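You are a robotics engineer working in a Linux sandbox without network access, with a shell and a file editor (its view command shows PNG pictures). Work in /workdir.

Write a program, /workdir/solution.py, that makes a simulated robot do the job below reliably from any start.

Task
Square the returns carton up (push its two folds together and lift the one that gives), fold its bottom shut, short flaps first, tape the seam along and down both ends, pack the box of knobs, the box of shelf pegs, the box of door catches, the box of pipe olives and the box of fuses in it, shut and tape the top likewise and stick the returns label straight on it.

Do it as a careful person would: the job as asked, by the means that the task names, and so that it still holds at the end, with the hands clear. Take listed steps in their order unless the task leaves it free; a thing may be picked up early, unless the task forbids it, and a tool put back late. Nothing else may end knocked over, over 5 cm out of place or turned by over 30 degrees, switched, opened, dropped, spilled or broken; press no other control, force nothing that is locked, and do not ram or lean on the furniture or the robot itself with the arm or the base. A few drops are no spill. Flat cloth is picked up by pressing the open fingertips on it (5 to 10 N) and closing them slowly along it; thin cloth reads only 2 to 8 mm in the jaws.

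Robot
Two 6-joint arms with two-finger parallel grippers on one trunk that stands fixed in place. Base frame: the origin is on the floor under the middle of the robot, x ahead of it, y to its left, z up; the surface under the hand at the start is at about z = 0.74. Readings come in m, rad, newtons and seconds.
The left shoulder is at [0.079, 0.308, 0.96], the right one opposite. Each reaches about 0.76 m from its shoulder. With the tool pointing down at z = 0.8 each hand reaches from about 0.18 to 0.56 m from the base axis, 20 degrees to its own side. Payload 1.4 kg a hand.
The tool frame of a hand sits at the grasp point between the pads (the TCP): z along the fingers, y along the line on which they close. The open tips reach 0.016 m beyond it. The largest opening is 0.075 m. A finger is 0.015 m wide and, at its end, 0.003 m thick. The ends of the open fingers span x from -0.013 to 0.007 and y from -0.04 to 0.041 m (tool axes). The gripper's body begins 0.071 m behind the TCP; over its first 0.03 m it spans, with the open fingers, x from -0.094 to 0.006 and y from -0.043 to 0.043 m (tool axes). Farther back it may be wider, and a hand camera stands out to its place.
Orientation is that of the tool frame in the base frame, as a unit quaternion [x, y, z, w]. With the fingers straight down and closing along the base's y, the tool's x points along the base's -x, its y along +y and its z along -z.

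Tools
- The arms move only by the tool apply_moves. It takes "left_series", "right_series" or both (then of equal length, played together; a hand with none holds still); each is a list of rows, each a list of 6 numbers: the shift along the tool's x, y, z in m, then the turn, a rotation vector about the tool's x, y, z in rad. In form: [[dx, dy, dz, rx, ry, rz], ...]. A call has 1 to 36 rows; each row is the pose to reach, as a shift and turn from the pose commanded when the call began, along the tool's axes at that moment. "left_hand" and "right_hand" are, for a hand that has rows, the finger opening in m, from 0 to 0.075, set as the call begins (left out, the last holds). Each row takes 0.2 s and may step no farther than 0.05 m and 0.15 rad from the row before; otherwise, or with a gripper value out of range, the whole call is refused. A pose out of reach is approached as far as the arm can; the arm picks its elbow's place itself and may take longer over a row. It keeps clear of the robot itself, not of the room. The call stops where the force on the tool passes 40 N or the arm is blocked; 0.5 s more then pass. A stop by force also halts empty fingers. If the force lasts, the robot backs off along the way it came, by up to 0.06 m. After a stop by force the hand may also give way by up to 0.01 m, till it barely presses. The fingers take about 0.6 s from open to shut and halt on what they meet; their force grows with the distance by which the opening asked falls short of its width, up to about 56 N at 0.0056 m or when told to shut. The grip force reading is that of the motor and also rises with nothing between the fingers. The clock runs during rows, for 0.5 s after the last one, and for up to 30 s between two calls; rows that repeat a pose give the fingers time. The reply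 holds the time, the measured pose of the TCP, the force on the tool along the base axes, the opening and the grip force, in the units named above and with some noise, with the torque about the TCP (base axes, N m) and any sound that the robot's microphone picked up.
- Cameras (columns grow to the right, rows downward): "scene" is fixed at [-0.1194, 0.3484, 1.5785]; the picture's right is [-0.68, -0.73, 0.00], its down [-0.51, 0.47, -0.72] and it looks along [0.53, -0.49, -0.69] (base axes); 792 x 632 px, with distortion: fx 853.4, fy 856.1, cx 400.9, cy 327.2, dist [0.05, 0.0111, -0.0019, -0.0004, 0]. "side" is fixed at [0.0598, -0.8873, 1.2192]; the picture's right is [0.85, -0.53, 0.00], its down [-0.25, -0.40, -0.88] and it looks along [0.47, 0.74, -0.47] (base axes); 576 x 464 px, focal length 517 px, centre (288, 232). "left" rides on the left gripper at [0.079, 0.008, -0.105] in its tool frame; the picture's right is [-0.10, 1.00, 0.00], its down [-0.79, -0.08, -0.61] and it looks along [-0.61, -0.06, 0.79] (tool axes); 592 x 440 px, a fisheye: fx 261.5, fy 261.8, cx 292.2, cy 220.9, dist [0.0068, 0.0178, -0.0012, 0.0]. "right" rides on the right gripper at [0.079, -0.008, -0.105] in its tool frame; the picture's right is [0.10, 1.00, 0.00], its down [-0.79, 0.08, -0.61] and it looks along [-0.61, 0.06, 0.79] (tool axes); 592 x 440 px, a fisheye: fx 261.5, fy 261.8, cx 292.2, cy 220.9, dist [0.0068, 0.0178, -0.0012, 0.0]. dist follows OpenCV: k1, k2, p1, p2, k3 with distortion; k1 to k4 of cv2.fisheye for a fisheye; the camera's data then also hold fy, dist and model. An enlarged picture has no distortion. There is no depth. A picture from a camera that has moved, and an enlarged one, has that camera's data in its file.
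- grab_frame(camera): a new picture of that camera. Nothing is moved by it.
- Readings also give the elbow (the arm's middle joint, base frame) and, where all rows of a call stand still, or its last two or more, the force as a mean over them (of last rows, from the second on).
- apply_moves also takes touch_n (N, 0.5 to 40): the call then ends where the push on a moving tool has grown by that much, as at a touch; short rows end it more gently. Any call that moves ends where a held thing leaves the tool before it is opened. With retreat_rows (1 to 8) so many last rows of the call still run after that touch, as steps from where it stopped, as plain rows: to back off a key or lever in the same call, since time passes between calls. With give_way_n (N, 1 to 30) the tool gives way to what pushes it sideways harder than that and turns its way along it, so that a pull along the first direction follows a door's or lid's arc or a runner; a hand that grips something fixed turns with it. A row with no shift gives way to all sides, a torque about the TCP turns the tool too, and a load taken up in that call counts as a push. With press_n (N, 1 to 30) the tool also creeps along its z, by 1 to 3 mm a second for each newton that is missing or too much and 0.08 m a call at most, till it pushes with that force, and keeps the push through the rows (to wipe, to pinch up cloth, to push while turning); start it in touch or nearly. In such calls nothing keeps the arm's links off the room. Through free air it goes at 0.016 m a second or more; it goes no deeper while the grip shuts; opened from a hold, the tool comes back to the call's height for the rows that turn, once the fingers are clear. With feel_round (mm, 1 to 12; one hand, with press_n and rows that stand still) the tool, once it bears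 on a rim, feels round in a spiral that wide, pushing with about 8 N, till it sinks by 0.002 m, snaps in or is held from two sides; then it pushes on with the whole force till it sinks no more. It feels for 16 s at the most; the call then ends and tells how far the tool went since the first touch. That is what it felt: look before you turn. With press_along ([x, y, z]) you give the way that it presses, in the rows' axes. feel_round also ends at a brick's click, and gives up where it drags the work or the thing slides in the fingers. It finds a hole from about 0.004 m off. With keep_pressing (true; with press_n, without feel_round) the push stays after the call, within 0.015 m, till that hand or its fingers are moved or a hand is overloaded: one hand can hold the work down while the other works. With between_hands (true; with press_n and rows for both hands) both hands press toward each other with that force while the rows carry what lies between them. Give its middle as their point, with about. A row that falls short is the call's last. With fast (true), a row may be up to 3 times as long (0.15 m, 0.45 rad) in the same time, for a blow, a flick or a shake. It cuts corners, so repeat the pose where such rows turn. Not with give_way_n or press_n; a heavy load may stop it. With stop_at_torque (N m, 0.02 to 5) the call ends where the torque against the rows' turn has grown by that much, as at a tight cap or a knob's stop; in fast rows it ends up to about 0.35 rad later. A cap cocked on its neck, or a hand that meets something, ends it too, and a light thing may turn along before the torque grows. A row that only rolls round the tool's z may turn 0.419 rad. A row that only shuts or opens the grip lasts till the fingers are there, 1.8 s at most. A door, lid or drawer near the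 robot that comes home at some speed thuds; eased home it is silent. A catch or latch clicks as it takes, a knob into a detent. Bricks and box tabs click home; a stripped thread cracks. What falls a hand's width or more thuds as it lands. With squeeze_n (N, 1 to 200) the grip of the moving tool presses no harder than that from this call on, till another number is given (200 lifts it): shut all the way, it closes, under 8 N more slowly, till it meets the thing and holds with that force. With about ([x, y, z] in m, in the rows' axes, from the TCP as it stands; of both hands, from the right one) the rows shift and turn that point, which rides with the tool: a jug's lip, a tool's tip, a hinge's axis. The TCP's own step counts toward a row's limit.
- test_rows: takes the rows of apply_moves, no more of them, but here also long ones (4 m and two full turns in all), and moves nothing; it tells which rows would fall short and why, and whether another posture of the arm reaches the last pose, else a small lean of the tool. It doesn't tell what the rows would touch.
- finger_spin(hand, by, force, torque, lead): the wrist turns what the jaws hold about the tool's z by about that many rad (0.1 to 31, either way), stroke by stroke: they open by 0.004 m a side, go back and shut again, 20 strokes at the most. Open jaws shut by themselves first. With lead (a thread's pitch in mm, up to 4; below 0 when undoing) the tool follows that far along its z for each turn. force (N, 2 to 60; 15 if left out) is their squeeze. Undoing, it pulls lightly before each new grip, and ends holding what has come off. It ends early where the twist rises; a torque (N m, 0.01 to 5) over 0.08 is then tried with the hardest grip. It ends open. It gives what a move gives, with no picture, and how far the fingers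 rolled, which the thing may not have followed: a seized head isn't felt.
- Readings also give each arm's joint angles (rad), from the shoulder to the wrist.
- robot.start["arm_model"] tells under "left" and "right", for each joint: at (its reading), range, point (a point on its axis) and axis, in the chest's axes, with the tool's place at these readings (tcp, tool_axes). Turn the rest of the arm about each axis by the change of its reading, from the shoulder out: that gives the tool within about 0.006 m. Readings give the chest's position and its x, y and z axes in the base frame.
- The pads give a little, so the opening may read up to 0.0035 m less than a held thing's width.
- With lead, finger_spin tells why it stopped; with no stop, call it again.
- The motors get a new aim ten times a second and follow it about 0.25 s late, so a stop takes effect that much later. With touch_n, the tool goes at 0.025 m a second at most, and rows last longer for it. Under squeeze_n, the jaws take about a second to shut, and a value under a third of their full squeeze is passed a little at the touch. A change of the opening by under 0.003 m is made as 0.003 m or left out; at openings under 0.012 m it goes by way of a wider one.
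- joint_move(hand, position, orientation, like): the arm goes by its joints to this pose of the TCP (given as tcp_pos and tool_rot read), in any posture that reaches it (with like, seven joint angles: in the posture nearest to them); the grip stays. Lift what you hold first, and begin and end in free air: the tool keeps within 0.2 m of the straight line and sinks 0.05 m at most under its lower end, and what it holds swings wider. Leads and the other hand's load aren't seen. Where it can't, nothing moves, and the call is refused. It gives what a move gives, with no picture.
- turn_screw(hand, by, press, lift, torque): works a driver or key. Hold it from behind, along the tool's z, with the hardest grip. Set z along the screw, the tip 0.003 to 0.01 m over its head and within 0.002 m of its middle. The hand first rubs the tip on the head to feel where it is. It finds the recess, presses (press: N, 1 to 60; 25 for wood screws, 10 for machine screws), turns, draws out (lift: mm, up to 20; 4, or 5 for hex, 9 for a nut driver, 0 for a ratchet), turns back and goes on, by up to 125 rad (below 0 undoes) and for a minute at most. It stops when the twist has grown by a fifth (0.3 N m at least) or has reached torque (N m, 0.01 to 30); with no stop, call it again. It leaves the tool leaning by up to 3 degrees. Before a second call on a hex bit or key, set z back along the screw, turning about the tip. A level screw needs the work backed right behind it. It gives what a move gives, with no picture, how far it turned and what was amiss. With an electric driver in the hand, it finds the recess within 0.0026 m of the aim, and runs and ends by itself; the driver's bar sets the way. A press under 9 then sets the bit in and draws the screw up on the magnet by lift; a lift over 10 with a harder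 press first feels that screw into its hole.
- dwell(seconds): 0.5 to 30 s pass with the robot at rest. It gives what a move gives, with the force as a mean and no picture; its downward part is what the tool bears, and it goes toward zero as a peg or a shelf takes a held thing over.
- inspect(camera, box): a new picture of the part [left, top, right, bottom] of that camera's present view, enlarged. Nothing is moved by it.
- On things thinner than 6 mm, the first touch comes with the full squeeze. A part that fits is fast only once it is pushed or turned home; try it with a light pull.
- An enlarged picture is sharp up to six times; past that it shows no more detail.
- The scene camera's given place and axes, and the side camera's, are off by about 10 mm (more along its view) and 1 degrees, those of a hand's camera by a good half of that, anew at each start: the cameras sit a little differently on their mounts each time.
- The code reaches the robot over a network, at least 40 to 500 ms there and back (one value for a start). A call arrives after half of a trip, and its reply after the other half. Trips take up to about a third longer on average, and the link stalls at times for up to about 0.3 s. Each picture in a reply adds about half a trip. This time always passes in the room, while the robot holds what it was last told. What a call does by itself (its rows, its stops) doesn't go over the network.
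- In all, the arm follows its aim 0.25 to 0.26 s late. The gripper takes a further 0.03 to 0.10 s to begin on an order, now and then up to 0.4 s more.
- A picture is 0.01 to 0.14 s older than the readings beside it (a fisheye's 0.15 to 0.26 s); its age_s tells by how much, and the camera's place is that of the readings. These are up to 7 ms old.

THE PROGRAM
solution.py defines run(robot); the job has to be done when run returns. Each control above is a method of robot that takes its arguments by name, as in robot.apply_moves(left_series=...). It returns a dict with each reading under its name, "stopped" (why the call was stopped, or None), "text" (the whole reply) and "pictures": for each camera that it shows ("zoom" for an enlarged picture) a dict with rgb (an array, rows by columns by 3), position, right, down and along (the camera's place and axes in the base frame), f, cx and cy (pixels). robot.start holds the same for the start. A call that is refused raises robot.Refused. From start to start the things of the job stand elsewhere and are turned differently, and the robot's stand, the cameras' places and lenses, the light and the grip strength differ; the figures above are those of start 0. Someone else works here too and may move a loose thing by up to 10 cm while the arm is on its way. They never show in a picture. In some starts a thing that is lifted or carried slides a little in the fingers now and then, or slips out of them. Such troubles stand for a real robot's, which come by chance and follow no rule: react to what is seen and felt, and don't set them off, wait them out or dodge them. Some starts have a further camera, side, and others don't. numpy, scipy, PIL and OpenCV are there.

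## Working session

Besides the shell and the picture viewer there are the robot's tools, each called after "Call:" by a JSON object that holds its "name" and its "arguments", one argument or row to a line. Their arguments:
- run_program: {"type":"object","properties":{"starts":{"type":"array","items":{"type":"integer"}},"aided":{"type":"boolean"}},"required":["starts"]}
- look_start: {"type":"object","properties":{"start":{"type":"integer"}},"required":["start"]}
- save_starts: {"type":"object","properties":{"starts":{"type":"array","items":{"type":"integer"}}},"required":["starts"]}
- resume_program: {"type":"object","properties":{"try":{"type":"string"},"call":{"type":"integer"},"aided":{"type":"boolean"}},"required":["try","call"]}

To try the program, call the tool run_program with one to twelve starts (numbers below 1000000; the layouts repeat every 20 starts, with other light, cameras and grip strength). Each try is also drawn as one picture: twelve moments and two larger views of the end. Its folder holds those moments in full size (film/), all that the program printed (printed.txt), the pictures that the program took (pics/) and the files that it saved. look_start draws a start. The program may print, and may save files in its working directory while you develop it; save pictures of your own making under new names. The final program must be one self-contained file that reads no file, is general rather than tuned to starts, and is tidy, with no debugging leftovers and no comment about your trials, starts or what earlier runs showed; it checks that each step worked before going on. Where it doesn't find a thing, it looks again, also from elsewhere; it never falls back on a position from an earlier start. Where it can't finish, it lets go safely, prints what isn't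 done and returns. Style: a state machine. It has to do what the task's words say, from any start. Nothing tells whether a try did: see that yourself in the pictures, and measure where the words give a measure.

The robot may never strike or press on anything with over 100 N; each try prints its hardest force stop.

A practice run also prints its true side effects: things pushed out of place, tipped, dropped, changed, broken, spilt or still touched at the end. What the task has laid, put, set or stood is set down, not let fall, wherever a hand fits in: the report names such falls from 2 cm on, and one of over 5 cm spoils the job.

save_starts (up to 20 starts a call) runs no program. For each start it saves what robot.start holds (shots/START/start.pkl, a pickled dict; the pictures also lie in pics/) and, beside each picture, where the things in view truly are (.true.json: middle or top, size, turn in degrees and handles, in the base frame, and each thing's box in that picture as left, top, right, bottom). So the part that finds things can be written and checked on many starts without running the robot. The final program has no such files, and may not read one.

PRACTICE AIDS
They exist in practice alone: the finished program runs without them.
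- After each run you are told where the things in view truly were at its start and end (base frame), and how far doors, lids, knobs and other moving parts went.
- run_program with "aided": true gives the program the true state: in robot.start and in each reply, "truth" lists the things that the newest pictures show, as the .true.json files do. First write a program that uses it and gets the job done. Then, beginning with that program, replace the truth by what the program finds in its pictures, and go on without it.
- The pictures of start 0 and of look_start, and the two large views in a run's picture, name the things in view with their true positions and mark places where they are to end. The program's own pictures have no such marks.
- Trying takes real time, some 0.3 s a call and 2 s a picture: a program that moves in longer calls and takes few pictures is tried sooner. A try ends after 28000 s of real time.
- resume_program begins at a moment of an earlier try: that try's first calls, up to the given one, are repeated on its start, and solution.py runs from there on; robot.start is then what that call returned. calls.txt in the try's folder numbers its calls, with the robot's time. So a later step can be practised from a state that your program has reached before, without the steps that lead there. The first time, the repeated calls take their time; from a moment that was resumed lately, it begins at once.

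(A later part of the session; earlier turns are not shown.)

```bash
cd /workdir && cat src/k_tape.py
```

```text
# ----------------------------------------------------------------------------
# Taping. The right hand draws the gun over the carton from its +x end to its -x end, the handle leading,
# while the left hand holds the flaps and the carton down.
# ----------------------------------------------------------------------------
AT_END, LANDING, ON_TOP, DOWN_THE_END = END + ROLLER, END - 0.015, LID + ROLLER, LID - 0.052
HOLDING, STEADYING, BRACED = vec(2, 0, -15), vec(0, -2.5, -13), vec(-2, -1.5, -14)


def handle_grip(place, lean, side, cant=0.0):
    """The tool in the gun's frame, leaning toward the roller and canted round the handle.
    Its camera is on the roller's side, or (-1) on the other."""
    R = rot(X, cant) @ axes(vec(np.sin(lean), 0, -np.cos(lean)), x=times(side, X))
    return pose(vec(place, HANDLE[1], 0.008 * np.abs(cant) - 0.002), R)


HANDLE_OPENING = 0.054
WORKING_GRIP = handle_grip(-0.19, rad(22), 1)


def gun_at(carton, x, z, tilt):
    """The gun with its roller at a place in the plane of the seam, its handle raised by some angle (degrees)."""
    ahead = vec(np.cos(rad(tilt)), 0, -np.sin(rad(tilt)))
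    side = vec(np.sin(rad(tilt)), 0, np.cos(rad(tilt)))
    return carton.T @ pose(vec(x, 0, z), columns(ahead, side, np.cross(ahead, side)))


def gun_way(first, last):
    """Places, tilts and pushes of the gun: up the first end, along the top, over the edge, down the other end,
    the cut, and away."""
    x = vec(AT_END, AT_END, 0.075, 0, ROLLER - END, -END, -AT_END - 0.012, -AT_END, -AT_END, -AT_END - 0.03)
    z = vec(DOWN_THE_END, LID, *[ON_TOP] * 3, ON_TOP + 0.008, ON_TOP, *[DOWN_THE_END] * 3)
    tilt = vec(first, first, first - 20, (first + last) / 2 - 10, last + 10, last, last, last, 60, 55)
    return x, z, tilt, vec((-6, -6, 0, 0, 0, 0, 0, 6, 5, 0), 0, (0, 0, -7, -7, -7, 0, 0, 0, 0, 0))


class Taping(Folding):
    def rate_handle(self, poses):
        """How well the right hand can come down on the lying gun in each of some poses."""
        return self.rate("right", chained(over(poses, 0.07), poses), HANDLE_OPENING, ("table", GUN), gripped=self.room["table"])

    def free_for_gun(self, ways):
        """For each row of places, whether the gun can go through them; it may be touching something now."""
        gun = self.things[GUN]
        room = self.room_at(gun, np.concatenate([gun.T[None], ways.reshape(-1, 4, 4)]), [GUN])
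        return room[1:].reshape(ways.shape[:2]).min(1) > min(room[0] - 0.004, 0.004)

    def tow_gun(self, goal):
        """Draws the gun by a fingertip behind the boss of its hub, so that its handle comes nearer to a goal."""
        gun, arm = self.things[GUN], self.arms["right"]
        hub, way = at(gun.T, HUB + 0.026 * Z), at(goal, HANDLE) - at(gun.T, HANDLE)
        aside, far, turn, lean = (v[:, 0] for v in choices(rad(np.arange(-90, 91, 30)), (0.04, 0.07, 0.1), rad([-20, 0, 20]),
                                                           rad(np.arange(0, 66, 5))))
        ahead = heading(yaw_of(way) + aside)
        start, pull = tip_at(hub - 0.022 * ahead, aimed(yaw_of(hub - SHOULDER["right"]) + turn, lean)), times(far, ahead)
        poses = np.stack([raised(start, 0.035), start, shifted(start, pull)], 1)
        room = self.rate("right", poses, but=[GUN])
        free = self.free_for_gun(shifted(gun.T, times(vec(0.5, 1), pull[:, None])))
        score = 1 - norm(way - pull) + 2 * np.minimum(room, 0.012) - 0.01 * lean + 5 * self.whim(len(room))
        k = best(np.where(free & (room > 0.002), score, -1), "reach the gun")
        note("  tow", pull[k].round(3), deg(lean[k]), room[k].round(3))  # DEV
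        self.approach("right", poses[k], 0)
        if not self.confirm(GUN, "right"):
            raise Moved("the tape gun isn't where it was thought to be")
        _, start, end = shifted(poses[k], at(self.things[GUN].T, HUB) - at(gun.T, HUB))
        self.move({"right": raised(start, 0.015)})
        self.settle("right")
        self.move({"right": raised(start, -0.004)}, speed=0.04)
        self.move({"right": Path(chained(start, start, end), times(vec(0, 3, 3), ahead[k]) - 4 * Z)}, speed=0.05, hold=1)
        self.move({"right": raised(arm.now, vec(0, 0.05))})
        self.enter(GUN, self.things[GUN].placed(shifted(self.things[GUN].T, pull[k])))
        self.confirm(GUN, "right")

    def shift_gun(self, places, worth):
        """Takes the gun to the best of some places, or part of the way there: close over the table, or,
        if only a canted hand reaches it, along the table in a grip too light to roll it. Where no grip
        will do, it is towed."""
        def way(place, share):
            return between(gun.T @ pose(HANDLE), place @ pose(HANDLE), share) @ pose(-HANDLE)

        gun, arm, shares, stages = self.things[GUN], self.arms["right"], vec(1, 0.65, 0.35), vec(0.25, 0.5, 0.75)
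        keep = np.argsort(-worth)[:150]
        goal = places[keep[0]] if len(keep) else self.taken_from.get(GUN, gun.T)
        places, worth = way(places[keep, None], shares).reshape(-1, 4, 4), (worth[keep, None] - 0.1 * (1 - shares)).ravel()
        free = self.free_for_gun(way(places[:, None], np.append(stages, 1)))
        places, worth = places[free], worth[free]
        place, lean, side, cant = choices((-0.195, -0.235, -0.275), rad([-34, -22, -10, 0, 10, 22, 34, 46]), (1, -1),
                                          rad([0, -12, -28, -42, -54, 12, 28, 42]))
        grips = handle_grip(place, lean, side, cant)
        balls = arm.balls(arm.linkage.inverse(gun.T @ grips[:, 0])[0], HANDLE_OPENING)
        picks = np.minimum(self.rate_handle(gun.T @ grips), 0.011 + gaps_of(balls, gun.bounds()[1:], gripped=gun.bounds()))
        ease = 1.5 * np.minimum(picks, 0.016) + (0.2 * place - 0.04 * np.abs(cant) - 0.015 * np.abs(lean))[:, 0]
        ease += self.whim(len(picks)) - 0.03 * self.misses(GUN, grips[:, 0])
        plans = []
        for i in [i for i in np.argsort(-ease) if picks[i] > 0.003 and len(places)]:
            room = np.minimum(self.rate_handle(places[:, None] @ grips[i]),
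                              self.rate("right", way(places[:, None], stages) @ grips[i], 0.02, ("table", GUN)))
            score = np.where(room > 0.003, ease[i] + np.minimum(room, 0.014) + worth + 1, -1)
            if score.max() > 0:
                plans.append((score.max(), i, np.argmax(score)))
            if len(plans) == 10:
                break
        if not plans:
            return self.tow_gun(goal)
        _, i, k = max(plans)
        note("  gun to", origin(places[k]).round(3), deg(yaw_of(axis(places[k], 0))).round(), worth[k].round(3), picks[i].round(3), place[i], deg(lean[i]), side[i], deg(cant[i]))  # DEV
        dragged = abs(cant[i, 0]) > rad(20)
        self.grasp("right", GUN, grips[i, 0], HANDLE_OPENING, squeeze=18 if dragged else None)
        gun = self.things[GUN]
        poses = way(places[k], np.linspace(0, 1, 9)) @ grips[i, 0]
        if dragged:
            arm.weight = 0.0
            self.move({"right": Path(poses, 2 * unit(origin(poses[-1]) - origin(poses[0])), NOWHERE)}, speed=0.06, turn=0.35, hold=1)
        else:
            self.move({"right": raised(poses, 0.012)}, speed=0.08, turn=0.5, hold=1)
        self.leave("right", places[k], HANDLE_OPENING)

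    def gun_places(self, reach, turns):
        """Free places for the gun round the one where it was found, and how far they are from that."""
        line = np.linspace(-reach, reach, 15 if reach > 0.03 else 5)
        dx, dy, turn = choices(line, line, turns)
        middle = self.taken_from.get(GUN, self.things[GUN].T) @ pose(GUN_MIDDLE)
        places = (shifted(middle, vec(dx, dy, 0)) @ pose(R=rot(Z, turn)) @ pose(-GUN_MIDDLE))[:, 0]
        zone = [block(site, LENGTH + 0.3, WIDTH + 0.15, 0.3) for site in (self.bottom_site, self.top_site) if reach > 0.03]
        free = self.room_at(self.things[GUN], places, [GUN], zone) > 0.015
        return places[free], (np.hypot(dx, dy) + 0.08 * np.abs(turn))[free, 0]

    def resting_places(self):
        """Places where the gun can be taken and laid down in the working grip."""
        places, far = self.gun_places(0.22, rad(np.arange(0, 101, 10)))
        room = self.rate_handle(places[:, None] @ WORKING_GRIP)
        return places[room > 0.008], (np.minimum(room, 0.018) - 0.1 * far)[room > 0.008]

    def berth(self):
        """The room that the gun needs on its way to the best of those places."""
        gun, (places, worth) = self.things[GUN], self.resting_places()
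        way = between(gun.T, places[np.argmax(worth)], vec(0.5, 1)) if len(places) else []
        return [(T, half + 0.02) for place in way for T, half in gun.placed(place).bounds()]

    def take_gun(self):
        for _ in range(6):
            if self.rate_handle(self.things[GUN].T @ WORKING_GRIP[None, None])[0] < 0.004:
                self.shift_gun(*self.resting_places())
        self.pick("right", GUN, WORKING_GRIP, HANDLE_OPENING)

    def lay_gun(self):
        places, worth = self.resting_places()
        self.put("right", places[best(worth + 1, "lay the gun down")], HANDLE_OPENING)

    def stow_gun(self):
        """Puts the gun back as it was found."""
        for _ in range(6):
            distance, angle = gap(self.things[GUN].T @ pose(GUN_MIDDLE), self.taken_from[GUN] @ pose(GUN_MIDDLE))
            if distance < 0.026 and angle < rad(14):
                return
            places, far = self.gun_places(0.014, rad([-8, -4, 0, 4, 8]))
            self.shift_gun(places, -0.6 * far)
        raise Trouble("the gun isn't back in its place")

    def plan_taping(self, carton):
        """The gun's tilts at the two ends, and the left hand's holds: across the seam, beside it, and behind the gun.
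        The last has to be near the middle, or the gun would spin the carton round it."""
        shut, right, left = carton.folded(range(4), SHUT), self.arms["right"], self.arms["left"]
        gun, in_hand = Gun(), inv(WORKING_GRIP)
        held = np.column_stack([at(in_hand, gun.balls()[:, :3]), gun.balls()[:, 3]])
        first, last = choices((95, 100, 105, 110), (20, 25, 30, 35))
        x, z, tilt, push = gun_way(first[:, 0], last[:, 0])
        poses = gun_at(carton, x, z, tilt) @ WORKING_GRIP
        wrench = (Path(poses, np.tile(along(carton.T, push), (len(poses), 1)), origin(in_hand)).wrench
                  + Path(poses, (gun.weight - right.weight) * Z, at(in_hand, gun.middle)).wrench).reshape(len(poses), -1, 6)
        room = self.rate("right", poses, 0.02, ["carton", GUN], touched=shut.blocks(), held=held, wrench=wrench)
        k = int(np.argmax(np.minimum(room, 0.015) - 0.0002 * (np.abs(first - 105) + np.abs(last - 30))[:, 0]))
        postures = right.bearing(poses[k], wrench[k])
        (middles, radii), (commanded, _) = (right.linkage.balls(Q, 0.02, held) for Q in postures)

        def hold(poses, width, force, stages, cost, **exempt):
            """The robot keeps the arms apart as they are commanded, which is well ahead of where they press."""
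            other = middles[stages].reshape(-1, 3), np.tile(radii, len(middles[stages]))
            wrench = np.append(along(carton.T, force), NOWHERE)
            room = np.minimum(self.rate("left", chained(raised(poses, 0.073), poses), width, ["carton", GUN], other=other, **exempt),
                              self.rate("left", poses, width, list(self.room), wrench=wrench))
            told = left.bearing(poses[:, 0], wrench)[1]
            strain = left.strain(poses[:, 0], told)
            room, fine = np.minimum(room, 0.1 - 0.095 * strain), room > -0.01
            told_other = commanded[stages, :FINGERS.stop].reshape(-1, 3), np.tile(radii[:FINGERS.stop], len(middles[stages]))
            for Q in (told[fine], left.linkage.inverse(raised(poses[fine, 0], 0.035))[0]):
                P, sizes = left.balls(Q)
                room[fine] = np.minimum(room[fine], off_balls(P[:, :BODY.start], sizes[:BODY.start], *told_other) - 0.023)
            i = int(np.argmax(2 * np.minimum(room, 0.016) - 0.014 * strain - cost[:, 0] + self.whim(len(cost))))
            return room[i], inv(carton.T) @ poses[i, 0]

        x, lean, tip, turn, face = choices((-0.01, -0.03, -0.05, -0.07), rad(np.arange(0, 46, 5)), rad([-8, 0, 8]), rad([-15, 0, 15]), (0, math.pi))
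        across = hold(carton.T @ tip_at(vec(x, 0, LID), rot(X, tip) @ aimed(turn, lean, face)), OPEN, 1.2 * HOLDING, slice(3),
                      0.05 * np.abs(x + 0.03) + 0.02 * np.abs(tip) + 0.015 * np.abs(turn), gripped=shut.blocks())
        x, yaw, lean, roll = choices((-0.1, -0.08, -0.06, -0.04, -0.02), rad(np.arange(-130, -19, 10)),
                                     rad(np.arange(30, 73, 7)), rad(np.arange(-180, 180, 30)))
        beside = hold(tip_at(at(carton.T, vec(x, 0.064, LID)), aimed(yaw, lean, roll)), 0, STEADYING, slice(2, 7),
                      0.1 * np.abs(x + 0.04), touched=shut.blocks())
        x, y, yaw, lean, roll = choices((-0.07, -0.05, -0.03), (0.012, 0.03, 0.048), rad(np.arange(-140, -59, 10)),
                                        rad(np.arange(35, 71, 7)), rad(np.arange(-180, 180, 30)))
        behind = hold(tip_at(at(carton.T, vec(x, y, LID)), aimed(yaw, lean, roll)), 0, BRACED, slice(6, None),
                      0.15 * np.abs(x + 0.03) + 0.4 * y, touched=shut.blocks())
        rooms, holds = zip(across, beside, behind)
        note("  taping", first[k], last[k], room[k].round(3), *(f"| {r:.3f} {at(T, TIP)[:2].round(3)} {axis(T, 2).round(2)}" for r, T in zip(rooms, holds)))  # DEV
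        return min(room[k], *rooms), (first[k, 0], last[k, 0]), holds

    def set_for_taping(self):
        """Where the arms have little room for taping the carton, draws it to a place where they have more:
        at its site or, failing that, toward the other one."""
        self.watch()
        for _ in range(2):
            room = self.plan_taping(self.carton)[0]
            if room > (0.008, 0.004)[self.tries[self.state] % 2] and gap(self.carton.T, self.set_at(self.site).T)[0] < 0.05:
                return
            plans, other = [], self.bottom_site if self.site is self.top_site else self.top_site
            for site in between(self.site, other, vec(0, 0.5, 1)):
                for k, (x, turn) in enumerate(((0.004, 1), (0.014, 4), (-0.01, -1), (0.025, 6))):
                    goal = self.set_at(nudged(site, vec(x, -0.004, 0, 0, 0, rad(turn))))
                    plans.append((self.plan_taping(goal)[0] - 0.001 * k, goal))
                most, goal = max(plans, key=lambda plan: plan[0])
                if max(most, room) > -0.003:
                    break
            if most < min(room + 0.003, 0.01):
                return
            self.draw_to(goal)

    def hold_flaps(self, hold):
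        """Presses both long flaps down with the open left hand, then narrows it to the seam."""
        self.travel({"left": raised(self.carton.T @ hold, 0.072)}, {"left": OPEN}, margin=0.015)
        self.confirm_carton(["left"])
        T, push = self.carton.T @ hold, along(self.carton.T, HOLDING)
        self.move({"left": raised(T, 0.066)})
        self.settle("left")
        self.move({"left": Path(raised(T, vec(0.045, 0.02, 0)), times(vec(0.13, 0.67, 1.2), push))}, speed=0.06)
        if self.off_course("left")[2] > 0.018:
            raise Trouble("the flaps haven't gone down")
        self.eyes.expect(self.carton.folded(range(4), SHUT), carton_doubt(0.006, 0.04, 0.03, dict.fromkeys(LONG, 0.05)))
        self.watch(["left"])
        aside = abs(at(inv(self.carton.T) @ self.arms["left"].now, TIP)[1])
        note("  hold aside", round(aside, 4))  # DEV
        if aside > 0.016:
            raise Trouble("the left hand has slid off the seam")
        self.move({"left": Path(T, push)}, grip={"left": 0.028 + 1.6 * aside}, hold=3)
        self.eyes.expect(self.carton.folded(range(4), SHUT), carton_doubt(0.004, 0.03, 0.02))

    def gauge_gun(self):
        """Looks at the gun in the hand, for where its roller is."""
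        name, grip, width = self.holding["right"]
        tool = self.arms["right"].now
        gun = HeldGun(tool, grip)
        views = self.views(corners(gun.bounds()), ["right"])
        for view in views:
            view.screen = view.screen[:-len(self.arms["right"].held)]
        fit = self.eyes.refine(gun, views, vec(0.003, 0.001, 0.003, 0.01, 0.05, 0.01), self.screens(), 0, starts=(30, 4, 1))
        self.show("gauge", views, fit)  # DEV
        note("  roller in hand off by", (1000 * at(inv(gun.T), origin(fit.thing.T))).round(1))  # DEV
        if fit.share < 0.25:
            raise Slipped("the gun has slipped in the hand")
        if fit.share > 0.4:
            self.holding["right"] = name, inv(fit.thing.T) @ tool, width

    def roller(self):
        """Where the gun's roller is, in the carton's frame."""
        p = origin(inv(self.carton.T) @ self.arms["right"].now @ inv(self.holding["right"][1]))
        note("    roller", (1000 * p).round(), self.heard.count("rip"), "snap" in self.heard)  # DEV
        return p

    def draw(self, x, z, tilt, push=NOWHERE, speed=0.04, lead=NOWHERE, brace=None, hold=0):
        """Takes the roller through some places with some push, and has the left hand change its own to brace."""
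        grip = self.holding["right"][1]
        poses = shifted(gun_at(self.carton, np.atleast_1d(x), z, np.asarray(tilt, float)) @ grip, along(self.carton.T, lead))
        paths = {"right": Path(poses, along(self.carton.T, push), origin(inv(grip)))}
        if brace is not None:
            paths["left"] = Path(self.arms["left"].goal, along(self.carton.T, brace))
        self.move(paths, speed, 0.45, hold=hold)
        self.check_hold("right")

    def roll_end(self, end, start, stop, tilt, brace):
        """Rolls up or down an end of the carton; again, if the roller slips over the edge or too little tape
        is heard to come off. Gives the roller's distance along the carton."""
        for attempt, force in enumerate((6, 6.5, 7)):
            self.heard = []
            self.draw(end * (AT_END + 0.012), start, tilt, speed=0.06)
            self.settle("right")
            self.draw(end * (AT_END - 0.006), start, tilt)
            x, lead = self.roller()[0], NOWHERE
            for share in (0.5, 1):
                self.draw(x, start, tilt, -end * share * force * X, 0.08, lead, brace)
                there = self.roller()
                lead = -min(2 * max(there[2] - start, 0), 0.025) * Z
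                if abs(there[0] - x) > 0.02:
                    start -= 0.005 * (start > stop)
                    break
            else:
                self.draw(x, stop, tilt, -end * force * X, lead=lead * (start < stop), hold=1)
                there = self.roller()
                if abs(there[0] - x) < 0.02 and (self.heard.count("rip") >= 2 or attempt):
                    return x
            clear = there[2] + 0.012 * (there[2] > LID)
            self.draw(vec(there[0], end * (AT_END + 0.012)), clear, tilt, speed=0.08)
            self.eyes.loosen(carton_doubt(0.005, 0.05))
            self.watch(["left"])
        raise Trouble("the roller doesn't stay on the carton's end")

    def roll_top(self, start, places, z, tilts, lead=NOWHERE):
        """Presses the roller on the seam, rolls it from place to place, steering by where it has got to,
        and eases off."""
        self.draw(start, z, np.interp(start, *tilts), vec(-1.5, 0, -8), 0.08, lead * Y, hold=1)
        for x in places:
            self.draw(x, z, np.interp(x, *tilts), -7.5 * Z, 0.05, lead)
            there = self.roller()
            lead = np.clip(lead + (vec(x, 0, 0) - there) * (0.8, 0.6, 0), -0.02, 0.02)
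            if abs(there[0] - x) > 0.045 or abs(there[1]) > 0.03 or there[2] < z - 0.025:
                raise Trouble("the roller has left the seam")
        self.draw(there[0], z, np.interp(x, *tilts), -1.5 * Z, 0.08)
        return lead

    def start_strip(self, first, on_top):
        """Tapes up the first end and over the edge. Gives the roller's height on the top, and its lead there."""
        self.gauge_gun()
        self.watch()
        x = self.roll_end(1, DOWN_THE_END, LID - 0.012, first, HOLDING + 0.5 * X)
        self.draw(x, self.roller()[2], first, speed=0.08, brace=HOLDING - X)
        self.heard = []
        self.draw(vec(x + 0.004, x, LANDING), vec(LID, LID + 0.026, LID + 0.022), first - vec(0, 5, 10), speed=0.06)
        self.settle("right")
        self.draw(LANDING, ON_TOP - 0.006, first - 10)
        z = min(self.roller()[2], ON_TOP - 0.002)
        lead = self.roll_top(LANDING, (0.085, 0.062), z, on_top)
        if "rip" not in self.heard:
            raise Trouble("no tape comes off on the seam")
        return z, lead

    def tape(self):
        """One strip: up the first end, along the seam, down the other end, and the cut."""
        self.set_for_taping()
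        self.take_gun()
        score, (first, last), (across, beside, behind) = self.plan_taping(self.carton)
        best(np.array([score + 0.006]), "tape the carton where it stands")
        xs, zs, tilts, _ = gun_way(first, last)
        self.approach("right", gun_at(self.carton, xs[:3] + vec(0.035, 0, 0), zs[:3], tilts[:3]) @ WORKING_GRIP, margin=0.018)
        self.check_hold("right")
        unheld, on_top = self.carton, (xs[4:0:-1], tilts[4:0:-1])
        try:
            self.hold_flaps(across)
            z, lead = self.start_strip(first, on_top)
        except Trouble:
            self.eyes.expect(unheld.placed(self.carton.T), carton_doubt(0.004, 0.03))
            raise
        self.shift_hold(beside)
        self.roll_top(self.roller()[0] + 0.005, (0.025, -0.015, -0.055, -0.085, -0.1, xs[4]), z, on_top, lead)
        self.draw(xs[5:7], z + vec(0.008, 0), last, speed=0.06)
        self.shift_hold(behind)
        x = self.roll_end(-1, z - 0.023, DOWN_THE_END, last, BRACED)
        self.cut(x)
        self.taped = self.state
        self.draw(x - vec(0, 0.03), DOWN_THE_END, 55, speed=0.08, brace=STEADYING)
        self.lift_left()
        self.travel({"left": PARKED["left"]})
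        self.draw(x - 0.035, LID + 0.04, 55, speed=0.12)
        self.lay_gun()

    def lift_left(self):
        """Lifts the left hand off the carton and draws it back a little, away from the other arm."""
        T = self.arms["left"].now
        self.move({"left": chained(T, raised(T, 0.02), shifted(T, 0.055 * Z - (0.04, 0.04, 0) * axis(T, 2)))}, speed=0.12)

    def shift_hold(self, hold):
        """Takes the left hand off the carton and presses it down elsewhere with a fingertip."""
        self.lift_left()
        self.travel({"left": raised(self.carton.T @ hold, 0.035)}, {"left": 0}, margin=0.012)
        self.eyes.loosen(carton_doubt(0.004, 0.04, flaps=dict.fromkeys(LONG, 0.06)))
        self.watch(["left"])
        away, push = np.sign(at(hold, TIP)[0] - self.roller()[0]) * X, along(self.carton.T, STEADYING)
        outward = (0.066 - at(hold, TIP)[1]) * Y
        for aside in (NOWHERE, 0.012 * away, outward, outward - 0.014 * away, 0.025 * away):
            T = self.carton.T @ shifted(hold, aside)
            with contextlib.suppress(Crowded):
                return self.move({"left": Path(chained(raised(T, 0.02), T, T), times(vec(0, 0, 1), push))}, speed=0.08, tested=True)
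        raise Trouble("the left hand finds no room on the carton")

    def cut(self, x):
        """Tilts the gun against the end till its blade is heard to part the tape."""
        self.heard = []
        for tilt, force in ((45, 4), (56, 5), (66, 6), (75, 6)):
            there = self.roller()[0]
            if "snap" in self.heard:
                return
            if there > x + 0.03:
                raise Trouble("the roller has slipped off the carton's end")
            self.draw(there, DOWN_THE_END, tilt, force * X, speed=0.05)

    def taped_share(self, line, hand, normal):
        """How much of a line on the carton shows tape: it has another colour than the card beside it, or a glare."""
        P = at(self.carton.T, line[:, None, None] + times([(-0.01, -0.014, -0.037, -0.046), (0.01, 0.014, 0.037, 0.046)], Y) + 0.002 * normal)
        self.face(hand, P[::4, 0, 0], along(self.carton.T, normal), 0.7)
        view = self.eyes.take(hand)
        tones, seen = view.sample(P, self.carton.blocks())
        more = tones[:, :, :2].mean(2) - tones[:, :, 2:].mean(2)
        more[..., 0] = 0.5 * np.maximum(more[..., 0], 0)
        seen = seen.all(2)
        shown = (norm(more) * seen).sum(1) > 0.06 * seen.sum(1)
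        note("  tape", "".join("?" if not s.any() else str(int(np.clip(30 * m[s].mean(), 0, 9))) for m, s in zip(norm(more), seen)))  # DEV
        im = view.rgb.copy(); [cv2.circle(im, tuple(p.round().astype(int).tolist()), 1, (0, 255, 0), -1) for p in view.project(P[::3]).reshape(-1, 2)]; cv2.imwrite(f"see/{self.calls():04d}_tape.jpg", im[:, :, ::-1])  # DEV
        return shown[seen.any(1)].mean() if seen.any() else 0.0

    def check_tape(self):
        self.stand_back()
        self.eyes.loosen(carton_doubt(0.006, 0.05, flaps=dict.fromkeys(LONG, 0.04)))
        self.watch()
        if self.least(LONG) < 70:
            return False
        self.eyes.carton = self.carton.folded(range(4), SHUT)
        down = LID - np.arange(0.006, 0.034, 0.003)
        return (self.taped_share(vec(np.arange(0.006 - END, END - 0.005, 0.004), 0, LID), "right", Z) > 0.92
                and self.taped_share(vec(END, 0, down), "right", X) > 0.75
                and self.taped_share(vec(-END, 0, down), "left", -X) > 0.75)
```

```bash
cd /workdir && sed -n 1,140p src/d_things.py; cat src/m_job.py
```

```text
# ----------------------------------------------------------------------------
# The things of the job. Colours are ranges of brightness, hue (degrees) and strength; see class View.
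# ----------------------------------------------------------------------------
class Colour:
    def __init__(self, bright, hue, strength):
        self.bright, self.hue, self.strength = bright, hue, strength

    def __call__(self, tones):
        """How well some tones fit, from 0 to 1."""
        def within(value, low, high, soft):
            return np.clip(np.minimum(value - low, high - value) / soft + 0.5, 0, 1)

        bright, red, yellow = np.moveaxis(tones, -1, 0)
        half = (self.hue[1] - self.hue[0]) / 2
        hue = wrap(deg(np.arctan2(yellow, red)) - self.hue[0] - half, 360)
        return (within(bright, *self.bright, 0.3) * within(hue, -half - 4, half + 4, 8)
                * within(np.hypot(red, yellow), *self.strength, 0.1))


class Thing:
    """Something made of blocks, with most of its colour round its heart. The parts named in round are drums."""
    round = ()
    heart = NOWHERE
    period = math.pi

    def __init__(self, T, size, colour):
        self.T, self.size, self.colour = T, np.asarray(size), colour

    def placed(self, T):
        thing = object.__new__(type(self))
        thing.__dict__.update(self.__dict__, T=T)
        return thing

    def moved(self, by):
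        return self.placed(nudged(self.T, by))

    def postures(self):
        """The thing in each of the ways that it can lie on the table."""
        return [self]

    def blocks(self):
        return [block(self.T, *self.size)]

    def bounds(self):
        """Blocks to keep clear of; the first is the part that is gripped."""
        return self.blocks()

    def seamless(self):
        """For each block, those of its faces (-x, +x, -y, +y, -z, +z) whose edges don't show."""
        return np.zeros((len(self.blocks()), 6), bool)

    def surface(self, tones):
        """How much some tones look like the thing."""
        return self.colour(tones)

    def likeness(self, inner, outer, part):
        """How much the tones on the two sides of a step in a picture look like those at the thing's edge."""
        return self.colour(inner) * (1 - self.colour(outer))

    def merit(self, fit):
        """How surely a fit shows the thing, from 0 to 1."""
        return fit.share


# The tape gun's frame: origin in the roller's middle, x from the handle to the roller, y toward the roll,
# z up when it lies on its side plate.
GUN_HEIGHT, ROLLER = 0.029, 0.012
GUN_MIDDLE, HANDLE, HUB = vec(-0.14, 0.045, 0), vec(-0.233, 0.0335, 0), vec(-0.106, 0.059, 0)
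RED = Colour((3.2, 5.4), (20, 44), (0.7, 3))
TAPE = Colour((3.4, 5.4), (54, 74), (0.78, 3))
STEEL = Colour((3.9, 6), (-200, 200), (-1, 0.24))
OVER = pose(HANDLE - 0.003 * Z, rot(X, math.pi)) @ pose(-HANDLE)


class Gun(Thing):
    """The tape gun. It can be towed by a fingertip on its crown, so far behind the boss that stands there."""
    round = (1, 2)
    heart = HUB
    period = 2 * math.pi
    weight, middle, squeeze, play = 4.0, GUN_MIDDLE, 200, 0.0025
    upturned, crown, boss = False, HUB + 0.026 * Z, 0.022

    def __init__(self):
        super().__init__(pose((0, 0, TABLE + GUN_HEIGHT)), (0.31, 0.02, 0.058), RED)

    def postures(self):
        return [Gun(), UpturnedGun()]

    def blocks(self):
        return [block(self.T @ pose(HANDLE), 0.124, 0.019, 0.028),
                block(self.T @ pose(HUB), 0.073, 0.073, 0.05), block(self.T @ pose(HUB), 0.1075, 0.1075, 0.048)]

    def bounds(self):
        return [block(self.T @ pose(HANDLE), 0.124, 0.02, 0.03), block(self.T @ pose((-0.072, 0.05, 0)), 0.168, 0.124, 0.058)]

    def balls(self):
        return np.array([(0, 0, z, 0.013) for z in (-0.016, 0.016)] + [(-0.035, 0.015, 0, 0.026)]
                        + [(*(HUB + 0.027 * heading(a)), 0.031) for a in np.arange(6) * math.pi / 3]
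                        + [(x, HANDLE[1], 0, 0.018) for x in (-0.18, -0.215, -0.25, -0.282)])

    def likeness(self, inner, outer, part):
        return np.where(part == 2, TAPE(inner), RED(inner) * (1 - RED(outer)))

    def merit(self, fit):
        """The roll looks alike from all sides, so the handle has to be seen."""
        handle = np.concatenate(fit.met)[fit.part == 0] > 0.3
        return min(fit.share, 0.2 + handle.sum() / (len(handle) + 2))


class UpturnedGun(Gun):
    """The gun on its roll, with the side plate uppermost. Its frame is the gun's, turned over round the handle."""
    heart, middle = HANDLE, at(OVER, GUN_MIDDLE)
    upturned, crown, boss = True, at(OVER, (-0.11, 0.042, -GUN_HEIGHT)), 0.0

    def blocks(self):
        plate = self.T @ OVER @ pose(-0.028 * Z)
        return [*Gun.blocks(self.placed(self.T @ OVER)), block(plate @ pose((-0.126, 0.0435, 0)), 0.096, 0.047, 0.002),
                block(plate @ lying(-0.108, 0.023, 0, rad(-10)), 0.124, 0.03, 0.002)]

    def bounds(self):
        return Gun.bounds(self.placed(self.T @ OVER))

    def balls(self):
        balls = super().balls()
        return np.column_stack([at(OVER, balls[:, :3]), balls[:, 3]])

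    def seamless(self):
        out = super().seamless()
        out[3, [1, 2]] = out[4, [0, 1, 3]] = True
        return out

    def likeness(self, inner, outer, part):
        return np.where(part > 2, STEEL(inner) * (1 - STEEL(outer)), super().likeness(inner, outer, part))


class HeldGun(Gun):
    """The gun in the fingers. It is moved along its own axes, and turned about the grip."""



# ----------------------------------------------------------------------------
# The job.
# ----------------------------------------------------------------------------
class State(enum.IntEnum):
    (SURVEY, CLEAR, SQUARE, STAND, BOTTOM_SHORT, BOTTOM_LONG, BOTTOM_TAPE, TURN, PACK,
     TOP_SHORT, TOP_LONG, TOP_TAPE, STOW, PEEL, LAY, PRESS, DONE) = range(17)


AIMS = ("find the things", "make room for the carton", "square the carton up", "stand it on end",
        "fold the bottom's short flaps", "fold the bottom's long flaps", "tape the bottom", "turn the carton over",
        "pack the boxes", "fold the top's short flaps", "fold the top's long flaps", "tape the top",
        "put the tape gun back", "peel the label off", "lay it on the carton", "press it on")
TRIES = 8


class Job(Labelling):
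    """Each state's step returns the state to go to, or None for the next one. A step that meets trouble is
    backed out of and tried again from what is seen then."""

    def __init__(self, robot):
        super().__init__(robot)
        self.mishaps = Trouble, robot.Refused, ValueError, LookupError
        self.state = State.SURVEY
        self.tries = dict.fromkeys(State, 0)
        self.packed, self.taped, self.tows_left = {}, None, 3
        self.label_is, self.label_plan = "fed", None

    @property
    def site(self):
        return self.top_site if self.state >= State.TURN else self.bottom_site

    def steps(self):
        return {State.SURVEY: self.survey, State.CLEAR: self.clear, State.SQUARE: self.square, State.STAND: self.stand,
                State.BOTTOM_SHORT: self.fold_short, State.BOTTOM_LONG: self.fold_long, State.BOTTOM_TAPE: self.seal,
                State.TURN: self.turn, State.PACK: self.pack_next,
                State.TOP_SHORT: self.fold_short, State.TOP_LONG: self.fold_long, State.TOP_TAPE: self.seal,
                State.STOW: self.stow_gun, State.PEEL: self.peel_label, State.LAY: self.lay_label, State.PRESS: self.press_label}

    def run(self):
        troubled = False
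        while self.state is not State.DONE:
            if self.checkpoint(): return  # DEV
            try:
                self.state = self.fall_back() if troubled else self.steps()[self.state]() or State(self.state + 1)
                troubled = False
            except self.mishaps as trouble:
                print(f"While trying to {AIMS[self.state]}: {trouble}.")
                note("!!! TROUBLE", self.state.name, trouble, *([] if isinstance(trouble, Trouble) else [__import__("traceback").format_exc()]))  # DEV
                self.tries[self.state] += 1
                self.back_off()
                if self.tries[self.state] >= TRIES:
                    return self.give_up()
                troubled = True
        self.checkpoint()  # DEV
        print("The carton is packed, taped and labelled.")

    def fall_back(self):
        """Looks at the carton after some trouble, and gives the state that suits it."""
        self.set_down()
        if self.state is not State.SURVEY:
            self.eyes.loosen(carton_doubt(0.008, 0.06, 0.04, dict.fromkeys(range(4), 0.1)))
            self.stand_back()
            self.watch(sure=0.8)
        if self.state in (State.SQUARE, State.STAND) and not self.on_end() and self.carton.corner < rad(78):
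            return State.CLEAR if self.carton.corner < rad(45) else State.SQUARE
        if self.state in (State.STAND, State.BOTTOM_SHORT, State.BOTTOM_LONG):
            return max(self.state, State.BOTTOM_SHORT) if self.on_end() else State.STAND
        if self.state in (State.BOTTOM_TAPE, State.TOP_TAPE) and self.least(LONG) < 38:
            return State(self.state - 1)
        if self.state >= State.PEEL:
            return {"fed": State.PEEL, "held": State.LAY, "laid": State.PRESS}[self.label_is]
        return self.state

    def clear(self):
        self.bottom_site, self.top_site = self.choose_site(BOTTOM_SITES, 0.16), self.choose_site(TOP_SITES, 0.1)
        self.make_room(self.keep_out() + self.berth(), open_carton(self.top_site))

    def seal(self):
        if self.taped is not self.state:
            self.tape()
        if not self.check_tape():
            self.taped = None
            if self.tries[self.state] < 2:
                raise Trouble("the tape has gaps")
            print("The tape may still have gaps.")

    def turn(self):
        if self.least(LONG) > 70:
            self.eyes.expect(self.carton.folded(range(4), SHUT).upended(), carton_doubt(0.003, 0.015))
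        if not self.on_end():
            self.turn_over()
        if not self.on_end():
            raise Trouble("the carton isn't upright")

    def pack_next(self):
        waiting = [name for name in BOXES if name not in self.packed]
        if waiting:
            self.straighten()
            self.centre()
            name = waiting[0]
            if not self.over_carton(name) and self.out_of_reach(name):
                self.draw_off(lambda carton: max(self.reach_of(hand, name, self.things[name].T[None], ANY_LEAN, but=["carton"],
                                                               solid=carton.blocks())[0] for hand in HANDS))
            self.pack(name)
            if name not in self.packed:
                raise Trouble(f"the {name} isn't in the carton")
            self.tries[self.state] = 0
            return State.PACK

    def back_off(self):
        """Takes the load off both hands and sets down what they hold."""
        for step in (self.ease_off, self.set_down):
            try:
                step()
            except self.mishaps as trouble:
                note("!!! in recovery", step.__name__, trouble)  # DEV
                print(f"While backing off: {trouble}.")

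    def give_up(self):
        with contextlib.suppress(*self.mishaps):
            self.travel(PARKED)
        print("Not done:", "; ".join(AIMS[self.state:]) + ".")

    def ease_off(self):
        for arm in self.arms.values():
            arm.relax()
        self.move({hand: arm.now for hand, arm in self.arms.items()})
        empty = [hand for hand in HANDS if hand not in self.holding and not (hand == "left" and self.label_is == "held")]
        self.grip({hand: max(self.arms[hand].width + 0.008, 0.03) for hand in empty if self.arms[hand].width > 0.0009} or {"left": self.arms["left"].width})
        self.retreat([hand for hand, arm in self.arms.items() if gaps_of(arm.balls(), self.blocks()) < 0.02])

    def set_down(self):
        """Puts back what is still between the fingers, and looks for what isn't."""
        for hand, (name, grip, width) in list(self.holding.items()):
            arm = self.arms[hand]
            self.grip({hand: 0}, hold=5)
            if arm.width > 0.012:
                self.holding[hand] = name, grip, arm.width
                self.put(hand, self.things[name].T, min(OPEN, width + 0.028))
            else:
                del self.holding[hand]
                arm.let_go()
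                self.things[name] = self.things[name].placed(level(arm.now @ inv(grip), origin(self.things[name].T)[2]))
                self.find(name)


def run(robot):
    Job(robot).run()
```

```bash
cd /workdir && cat src/g_bench.py
```

```text
# ----------------------------------------------------------------------------
# What all steps share: looking, making way, picking up and putting down.
# ----------------------------------------------------------------------------
SURE = 0.66


class Moved(Trouble):
    """A thing is not where it was when the step was planned."""


def best(score, why, least=0.0):
    """The index of the best of some choices, if that is good enough."""
    k = int(np.argmax(score))
    note(f"  plan {why}: {score[k]:.4f} ({int((score > least).sum())} of {len(score)})")  # DEV
    if score[k] < least:
        raise Trouble(f"the arms can't {why}")
    return k


def hovering(T, by=0.06):
    """A tool drawn off its work, half up and half back."""
    return shifted(T, times(by, unit(Z - axis(T, 2))))


def over(T, by):
    """The same, but in the plane of the jaws."""
    up = Z - times(axis(T, 1) @ Z, axis(T, 1))
    return shifted(T, times(by, unit(up - axis(T, 2))))


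def gazes(target, distances):
    """Tool poses from which a hand's camera has a point in plain sight, beside the fingers."""
    azimuth, height, roll, far = choices(rad(np.arange(0, 360, 20)), rad([28, 42, 56, 70, 84]),
                                         rad(np.arange(0, 360, 30)), distances)
    ray = aimed(azimuth, math.pi / 2 - height, roll)
    return pose(target - times(far, ray[..., 2]), ray @ rot(X, rad(-22))) @ inv(HAND_CAMERA)


def downward(Q, poses):
    """The worth of looking from above."""
    return 3 * along(poses @ HAND_CAMERA, rot(X, rad(22))[:, 2]) @ -Z


class Bench(Motion):
    """The robot at its bench, and what it knows of the things there."""

    def __init__(self, robot):
        super().__init__(robot)
        self.things = {}
        self.holding = {}
        self.taken_from = {}
        self.missed = []

    @property
    def carton(self):
        return self.eyes.carton

    def whim(self, shape):
        """A little chance for the scores of some choices, so that a step that failed is tried another way."""
        tries = self.tries[self.state]
        return 0.002 * min(tries, 3) * np.random.default_rng(tries).random(shape)

    def misses(self, name, grips):
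        """How often a thing has been missed with a grip much like each of some."""
        return sum(np.all(np.less(gap(grips, grip), [[0.015], [0.3]]), 0) for missed, grip in self.missed if missed == name)

    def enter(self, name, thing):
        """Notes where a thing lies."""
        self.things[name] = thing
        self.room[name] = thing.bounds()

    def screens(self, *but):
        """What may hide a thing from a camera."""
        return self.blocks((*FIXTURES, "card", "unseen", *but))

    def swept(self, hand, poses, width=0.0):
        """The balls of an arm in all of some poses."""
        middles, radii = self.arms[hand].balls(self.arms[hand].linkage.inverse(poses.reshape(-1, 4, 4))[0], width)
        return middles.reshape(-1, 3), np.tile(radii, len(middles))

    def vantage(self, hand, target, other, distances=(0.3, 0.38, 0.46), worth=None, solid=()):
        """A pose near the present one from which to look at a point, clear of the other arm's balls.
        Where there is none, the hand's parking pose."""
        arm = self.arms[hand]
        poses = gazes(target, distances)
        room = self.rate(hand, poses, arm.width, solid=solid, held=arm.held, other=other and (other[0], other[1] + 0.012))
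        poses, room = poses[room > 0.01, 0], room[room > 0.01]
        if not len(poses):
            return PARKED[hand]
        Q = arm.linkage.inverse(poses)[0]
        score = 60 * np.minimum(room, 0.03) - 0.5 * joint_distance(Q, arm.joints) + 0.8 * axis(poses, 2) @ -Z
        score += 3 * np.minimum(SIDE[hand] * (origin(poses)[:, 1] - target[1]), 0.2)
        return poses[np.argmax(score + (worth(Q, poses) if worth else 0))]

    def approach(self, hand, poses, width=None, margin=0.025, sweep=()):
        """Takes a hand to the first of some poses. Before that, the other arm gets out of the way of all
        of them, and of the blocks that the work will sweep through."""
        arm, idle, poses = self.arms[hand], self.arms[OTHER[hand]], poses.reshape(-1, 4, 4)
        widest, sweep = max(arm.width, width or 0), [(T, half + 0.02) for T, half in sweep]
        way = self.way(hand, poses[0], widest, None, margin / 2)
        middles, radii = self.swept(hand, poses if way is None else chained(arm.linkage.forward(way[::-3]), poses), widest)
        if gaps_of(idle.balls(), [*self.blocks(FIXTURES), *sweep], other=(middles, radii + 0.024)) < 0.01:
            aside = self.vantage(idle.hand, origin(self.carton.T), (middles, radii + 0.018), solid=sweep)
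            blocked = self.ways({idle.hand: aside}, {idle.hand: idle.width}, margin) is None
            self.travel(PARKED if blocked else {idle.hand: aside})
        self.travel({hand: poses[0]}, None if width is None else {hand: width}, margin)

    def retreat(self, hands):
        """Draws some hands off their work, each the way that is the freest and keeps off the other arm."""
        paths = {}
        for arm in map(self.arms.get, hands):
            T, other = arm.goal, self.arms[OTHER[arm.hand]]
            home, away = (unit(way * (1, 1, 0)) for way in (SHOULDER[arm.hand] - origin(T), origin(T) - origin(other.goal)))
            ways = chained(hovering(T), backed(T, 0.05), raised(T, 0.06), shifted(T, 0.04 * (Z + [home, away])), raised(T, 0.02))
            apart = off_balls(*arm.balls(arm.linkage.inverse(ways)[0]), *other.balls())
            score = np.minimum(self.rate(arm.hand, ways[:, None], arm.width, held=arm.held), 0.02) + 0.5 * np.minimum(apart, 0.035)
            paths[arm.hand] = ways[np.argmax(score)]
        if paths:
            self.move(paths, speed=0.12)

    def make_way(self, hand, blocks):
        """Parks an arm if it is in one of some blocks."""
        if gaps_of(self.arms[hand].balls(), blocks) < 0:
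            self.travel({hand: PARKED[hand]})

    def face(self, hand, points, normal, least):
        """Takes a hand's camera to where it sees some points of a surface, near enough to its normal (a cosine)."""
        def worth(Q, poses):
            eyes = origin(poses @ HAND_CAMERA)
            return 10 * (np.minimum(unit(eyes - middle) @ normal, least) - screened(eyes[:, None], points, self.carton.blocks()).mean(1))

        middle = points.mean(0)
        self.travel({hand: self.vantage(hand, middle, self.arms[OTHER[hand]].balls(), (0.22, 0.28, 0.36), worth)})

    def stand_back(self, hands=HANDS):
        """Takes hands to where they see the carton."""
        def worth(Q, poses):
            """The arm is not to hide the carton from the scene camera."""
            middles, radii = self.arms[hand].balls(Q)
            return 300 * self.whim(len(Q)) - 2.5 * behind(origin(self.eyes.fixed["scene"].T), points, middles, radii).mean(-1)

        target, points, goals = origin(self.carton.T), corners(self.carton.blocks()[1::3] + self.carton.blocks()[::3]), {}
        for hand in hands:
            other = OTHER[hand]
            balls = self.swept(other, goals[other], OPEN) if other in goals else self.arms[other].balls()
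            goals[hand] = self.vantage(hand, target, balls, worth=worth)
        self.travel(goals)

    def views(self, P, hands=HANDS):
        """New views of some points, from the fixed cameras and from the hands that face them."""
        views = [self.eyes.take(name, P) for name in self.eyes.fixed]
        for arm in map(self.arms.get, hands):
            rays = unit(at(inv(arm.linkage.camera(arm.joints)), P))
            if np.mean((rays[:, 2] > 0.55) & (rays[:, 1] < 0.3)) > 0.15:
                views.append(self.eyes.take(arm.hand))
        return views

    def shapes(self):
        """The shapes that the carton may have come to."""
        return [self.carton]

    def watch(self, hands=HANDS, sure=0.68):
        """Looks at the carton. Where too little of its outline is as expected, searches for it, also in other shapes.
        Either way up it has much the same outline, so both are tried while it is being turned over."""
        views, others = self.views(corners(self.carton.blocks()), hands), self.screens("carton")
        fit = self.eyes.fit(views, others)
        self.show("watch", views, fit)  # DEV
        if fit.share < sure:
            views = [self.eyes.take(name) for name in self.eyes.fixed] + [view for view in views if view.camera in HANDS]
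            fit = self.seek(views, others, self.shapes(), fit)
        if self.state is State.TURN and abs(axis(fit.thing.T, 2)[2]) > 0.9:
            fit = self.rival(views, others, fit, fit.thing.placed(fit.thing.T @ pose(R=rot(X, math.pi))).grounded())
        fit = self.unfold(views, others, fit)
        if fit.share < 0.5 or fit.count < 40:
            raise Trouble("the carton isn't seen")
        self.eyes.believe(fit)
        for view, T in zip(views, fit.cameras):
            view.T = T
        self.views_seen = views

    def seek(self, views, others, shapes, fit):
        """The best fit of the carton in any of some shapes, anywhere near."""
        known = self.eyes.carton, self.eyes.cov.copy()
        for shape, reach, turn in [(shape, *how) for how in ((0.14, 36), (0.2, 88)) for shape in shapes]:
            if turn > 36 and fit.share > 0.65:
                break
            tilt = 0.08 if np.abs(Z @ shape.T[:3, :3]).max() < 0.99 else 0.004
            loose = carton_doubt(0.01, 0.06, 0.1, dict.fromkeys(range(4), 0.15), height=0.003 + 0.1 * tilt, tilt=tilt)
            for guess in search(views[-3:], shape, reach, rad(np.arange(-turn, turn + 1, 4)), 3):
                self.eyes.expect(guess, loose)
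                trial = self.eyes.fit(views, others, starts=(16, 4))
                if trial.evidence > fit.evidence + 10:
                    fit, known = trial, (guess, self.eyes.cov.copy())
            if fit.share > 0.85:
                break
        self.eyes.carton, self.eyes.cov = known
        self.show("seek", views, fit)  # DEV
        return fit

    def unfold(self, views, others, fit):
        """A better fit, where one of the upper flaps stands otherwise than it was thought to."""
        met, carton = np.concatenate(fit.met), fit.thing
        for side in range(4):
            own = met[fit.part == 3 * side + 1]
            if len(own) < 6 or np.mean(own > 0.3) > 0.7:
                continue
            angles = rad(np.arange(-20, 116 if self.state > State.STAND else 32, 4))
            scores = [sum(evidence(Outline(view, carton.folded([side], angle), others).met(1.5)) for view in views)
                      for angle in angles]
            carton = carton.folded([side], angles[int(np.argmax(scores))])
        if max(abs(angle - fit.thing.flaps[key]) for key, angle in carton.flaps.items()) < rad(6):
            return fit
        return self.rival(views, others, fit, carton)

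    def rival(self, views, others, fit, carton):
        """The better of a fit and that of the carton in another shape."""
        known = self.eyes.carton, self.eyes.cov.copy()
        self.eyes.expect(carton, carton_doubt(0.004, 0.03, 0.03, dict.fromkeys(range(4), 0.06), height=0.002))
        trial = self.eyes.fit(views, others, starts=(8, 1))
        self.show("rival", views, trial)  # DEV
        if trial.evidence > fit.evidence + 5:
            return trial
        self.eyes.carton, self.eyes.cov = known
        return fit

    def confirm_carton(self, hands=HANDS):
        """Looks at the carton once more before touching it."""
        before = self.carton.T
        self.eyes.loosen(carton_doubt(0.003, 0.015, 0.005))
        self.watch(hands)
        distance, angle = gap(before, self.carton.T)
        if distance > 0.02 or angle > 0.15:
            raise Moved("the carton has moved")

    def find(self, name):
        """Searches the table for a thing, from one place after another."""
        thing, hunch, likely = self.things[name], None, None
        middle = at(thing.T, thing.heart)
        self.room.pop(name, None)
        for reach, offset in ((0.15, NOWHERE), (0.2, 0.05 * X), (0.2, -0.05 * X), (0.7, 0.15 * Y), (0.7, -0.15 * Y), (0.7, 0.1 * X)):
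            target = at(hunch.T, hunch.heart) if hunch else middle + offset
            hand = "left" if target[1] > -0.1 else "right"
            self.make_way(OTHER[hand], [block(pose(target + 0.2 * Z), 0.2, 0.2, 0.4)])
            self.travel({hand: self.vantage(hand, target, self.arms[OTHER[hand]].balls(), (0.24, 0.3, 0.38), downward)})
            views = [self.eyes.take(camera) for camera in (*self.eyes.fixed, hand)]
            spans = [np.clip(middle[i] + vec(-reach, reach), *limits) for i, limits in enumerate(self.table)]
            found, merit = self.eyes.locate(thing.postures(), views, *spans, self.screens())
            self.show("find " + name, views, self.eyes.last)  # DEV
            again = found and hunch and gap(found.T, hunch.T)[0] < 0.012
            if merit > SURE and (again or np.array_equal(found.size, thing.postures()[0].size)):
                return self.enter(name, found)
            hunch, likely = (None, found) if again else (found, likely)
        self.enter(name, likely or thing)
        if not likely:
            raise Trouble(f"the {name} can't be found")

    def confirm(self, name, hand):
        """Looks at a thing from close by, before it is touched or after it has been put down."""
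        thing = self.things[name]
        views = self.views(corners(thing.bounds()), [hand])
        fit = self.eyes.refine(thing, views, doubt(0.005, 0.1, 0.003), self.screens(name), starts=(30, 4, 1))
        self.show("confirm " + name, views, fit)  # DEV
        if fit.merit > 0.58:
            self.enter(name, fit.thing.placed(level(fit.thing.T, origin(thing.T)[2])))
        else:
            self.find(name)
        distance, angle = gap(thing.T, self.things[name].T)
        return distance < 0.02 and angle < 0.3

    def grasp(self, hand, name, grip, opening, skew=0.0, squeeze=None):
        """Grips a thing with the tool at a pose in the thing's frame; a skewed grip turns it into line."""
        def place():
            return self.things[name].T @ pose(R=rot(Z, skew)) @ grip

        self.approach(hand, chained(over(place(), 0.07), place()), opening)
        arm = self.arms[hand]
        if not self.confirm(name, hand) or arm.linkage.inverse(over(place(), vec(0.04, 0)))[1].min() < 0:
            raise Moved(f"the {name} isn't where it was thought to be")
        thing = self.things[name]
        self.taken_from.setdefault(name, thing.T)
        self.missed.append((name, grip))
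        self.move({hand: over(place(), 0.04)})
        self.settle(hand)
        self.move({hand: place()}, speed=0.07)
        self.settle(hand)
        off = self.off_course(hand)
        if off[2] > 0.008 or abs(off @ axis(arm.goal, 1)) > 0.01 or norm(off) > 0.016:
            arm.relax()
            self.move({hand: over(place(), 0.05)})
            raise Trouble(f"the {hand} hand doesn't get down round the {name}")
        self.grip({hand: 0}, squeeze_n=squeeze or thing.squeeze)
        across, size = np.abs(axis(grip, 1)), 2 * thing.bounds()[0][1]
        if arm.width > across @ size + 0.002:
            self.move({hand: raised(arm.goal, 0.003)}, hold=4)
        if not size[np.argmax(across)] - 0.008 < arm.width < across @ size + 0.008:
            self.grip({hand: opening})
            raise Trouble(f"the {hand} hand has missed the {name}")
        self.missed.pop()
        off, jaws = self.off_course(hand), axis(arm.goal, 1)
        grip, balls = shifted(grip, along(inv(thing.T), off - (off @ jaws) * jaws)), thing.balls()
        arm.take(thing.weight, at(inv(grip), thing.middle), np.column_stack([at(inv(grip), balls[:, :3]), balls[:, 3]]))
        self.holding[hand] = name, grip, arm.width
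        del self.room[name]

    def pick(self, hand, name, grip, opening, skew=0.0):
        self.grasp(hand, name, grip, opening, skew)
        self.move({hand: over(self.arms[hand].goal, 0.05)})
        self.check_hold(hand)

    def check_hold(self, hand):
        name, _, width = self.holding[hand]
        if self.arms[hand].width < width - self.things[name].play:
            raise Slipped(f"the {name} has slipped in the {hand} hand")

    def release(self, hand, place, opening):
        """Opens the hand where the thing that it holds has come to rest."""
        name = self.holding.pop(hand)[0]
        self.arms[hand].let_go()
        self.grip({hand: opening})
        self.enter(name, self.things[name].placed(place))

    def put(self, hand, place, opening):
        """Carries what a hand holds to a place on the table and leaves it there."""
        T = place @ self.holding[hand][1]
        self.approach(hand, chained(over(T, 0.05), T), margin=0.018)
        self.check_hold(hand)
        self.move({hand: chained(raised(T, 0.02), raised(T, 0.008))})
        self.leave(hand, place, opening)

    def leave(self, hand, place, opening):
        name, grip, _ = self.holding[hand]
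        self.move({hand: raised(place @ grip, -0.003)}, speed=0.04)
        self.release(hand, place, opening)
        self.move({hand: over(place @ grip, vec(0.03, 0.07))}, speed=0.15, hold=1)
        self.confirm(name, hand)

    def room_at(self, thing, places, but=(), also=()):
        """How far a thing would be from everything else at some places; below zero also where it overhangs."""
        P = at(places[:, None], spread(thing.placed(pose()).bounds()))
        foot, (low, high) = P[:, -25:, :2], np.transpose(self.table)
        room = np.minimum(foot - low, high - foot).min((1, 2)) - 0.005
        on = room > 0
        room[on] = off_blocks(P[on], [*self.blocks((*FIXTURES, *but)), *also]).min(1)
        return room
```

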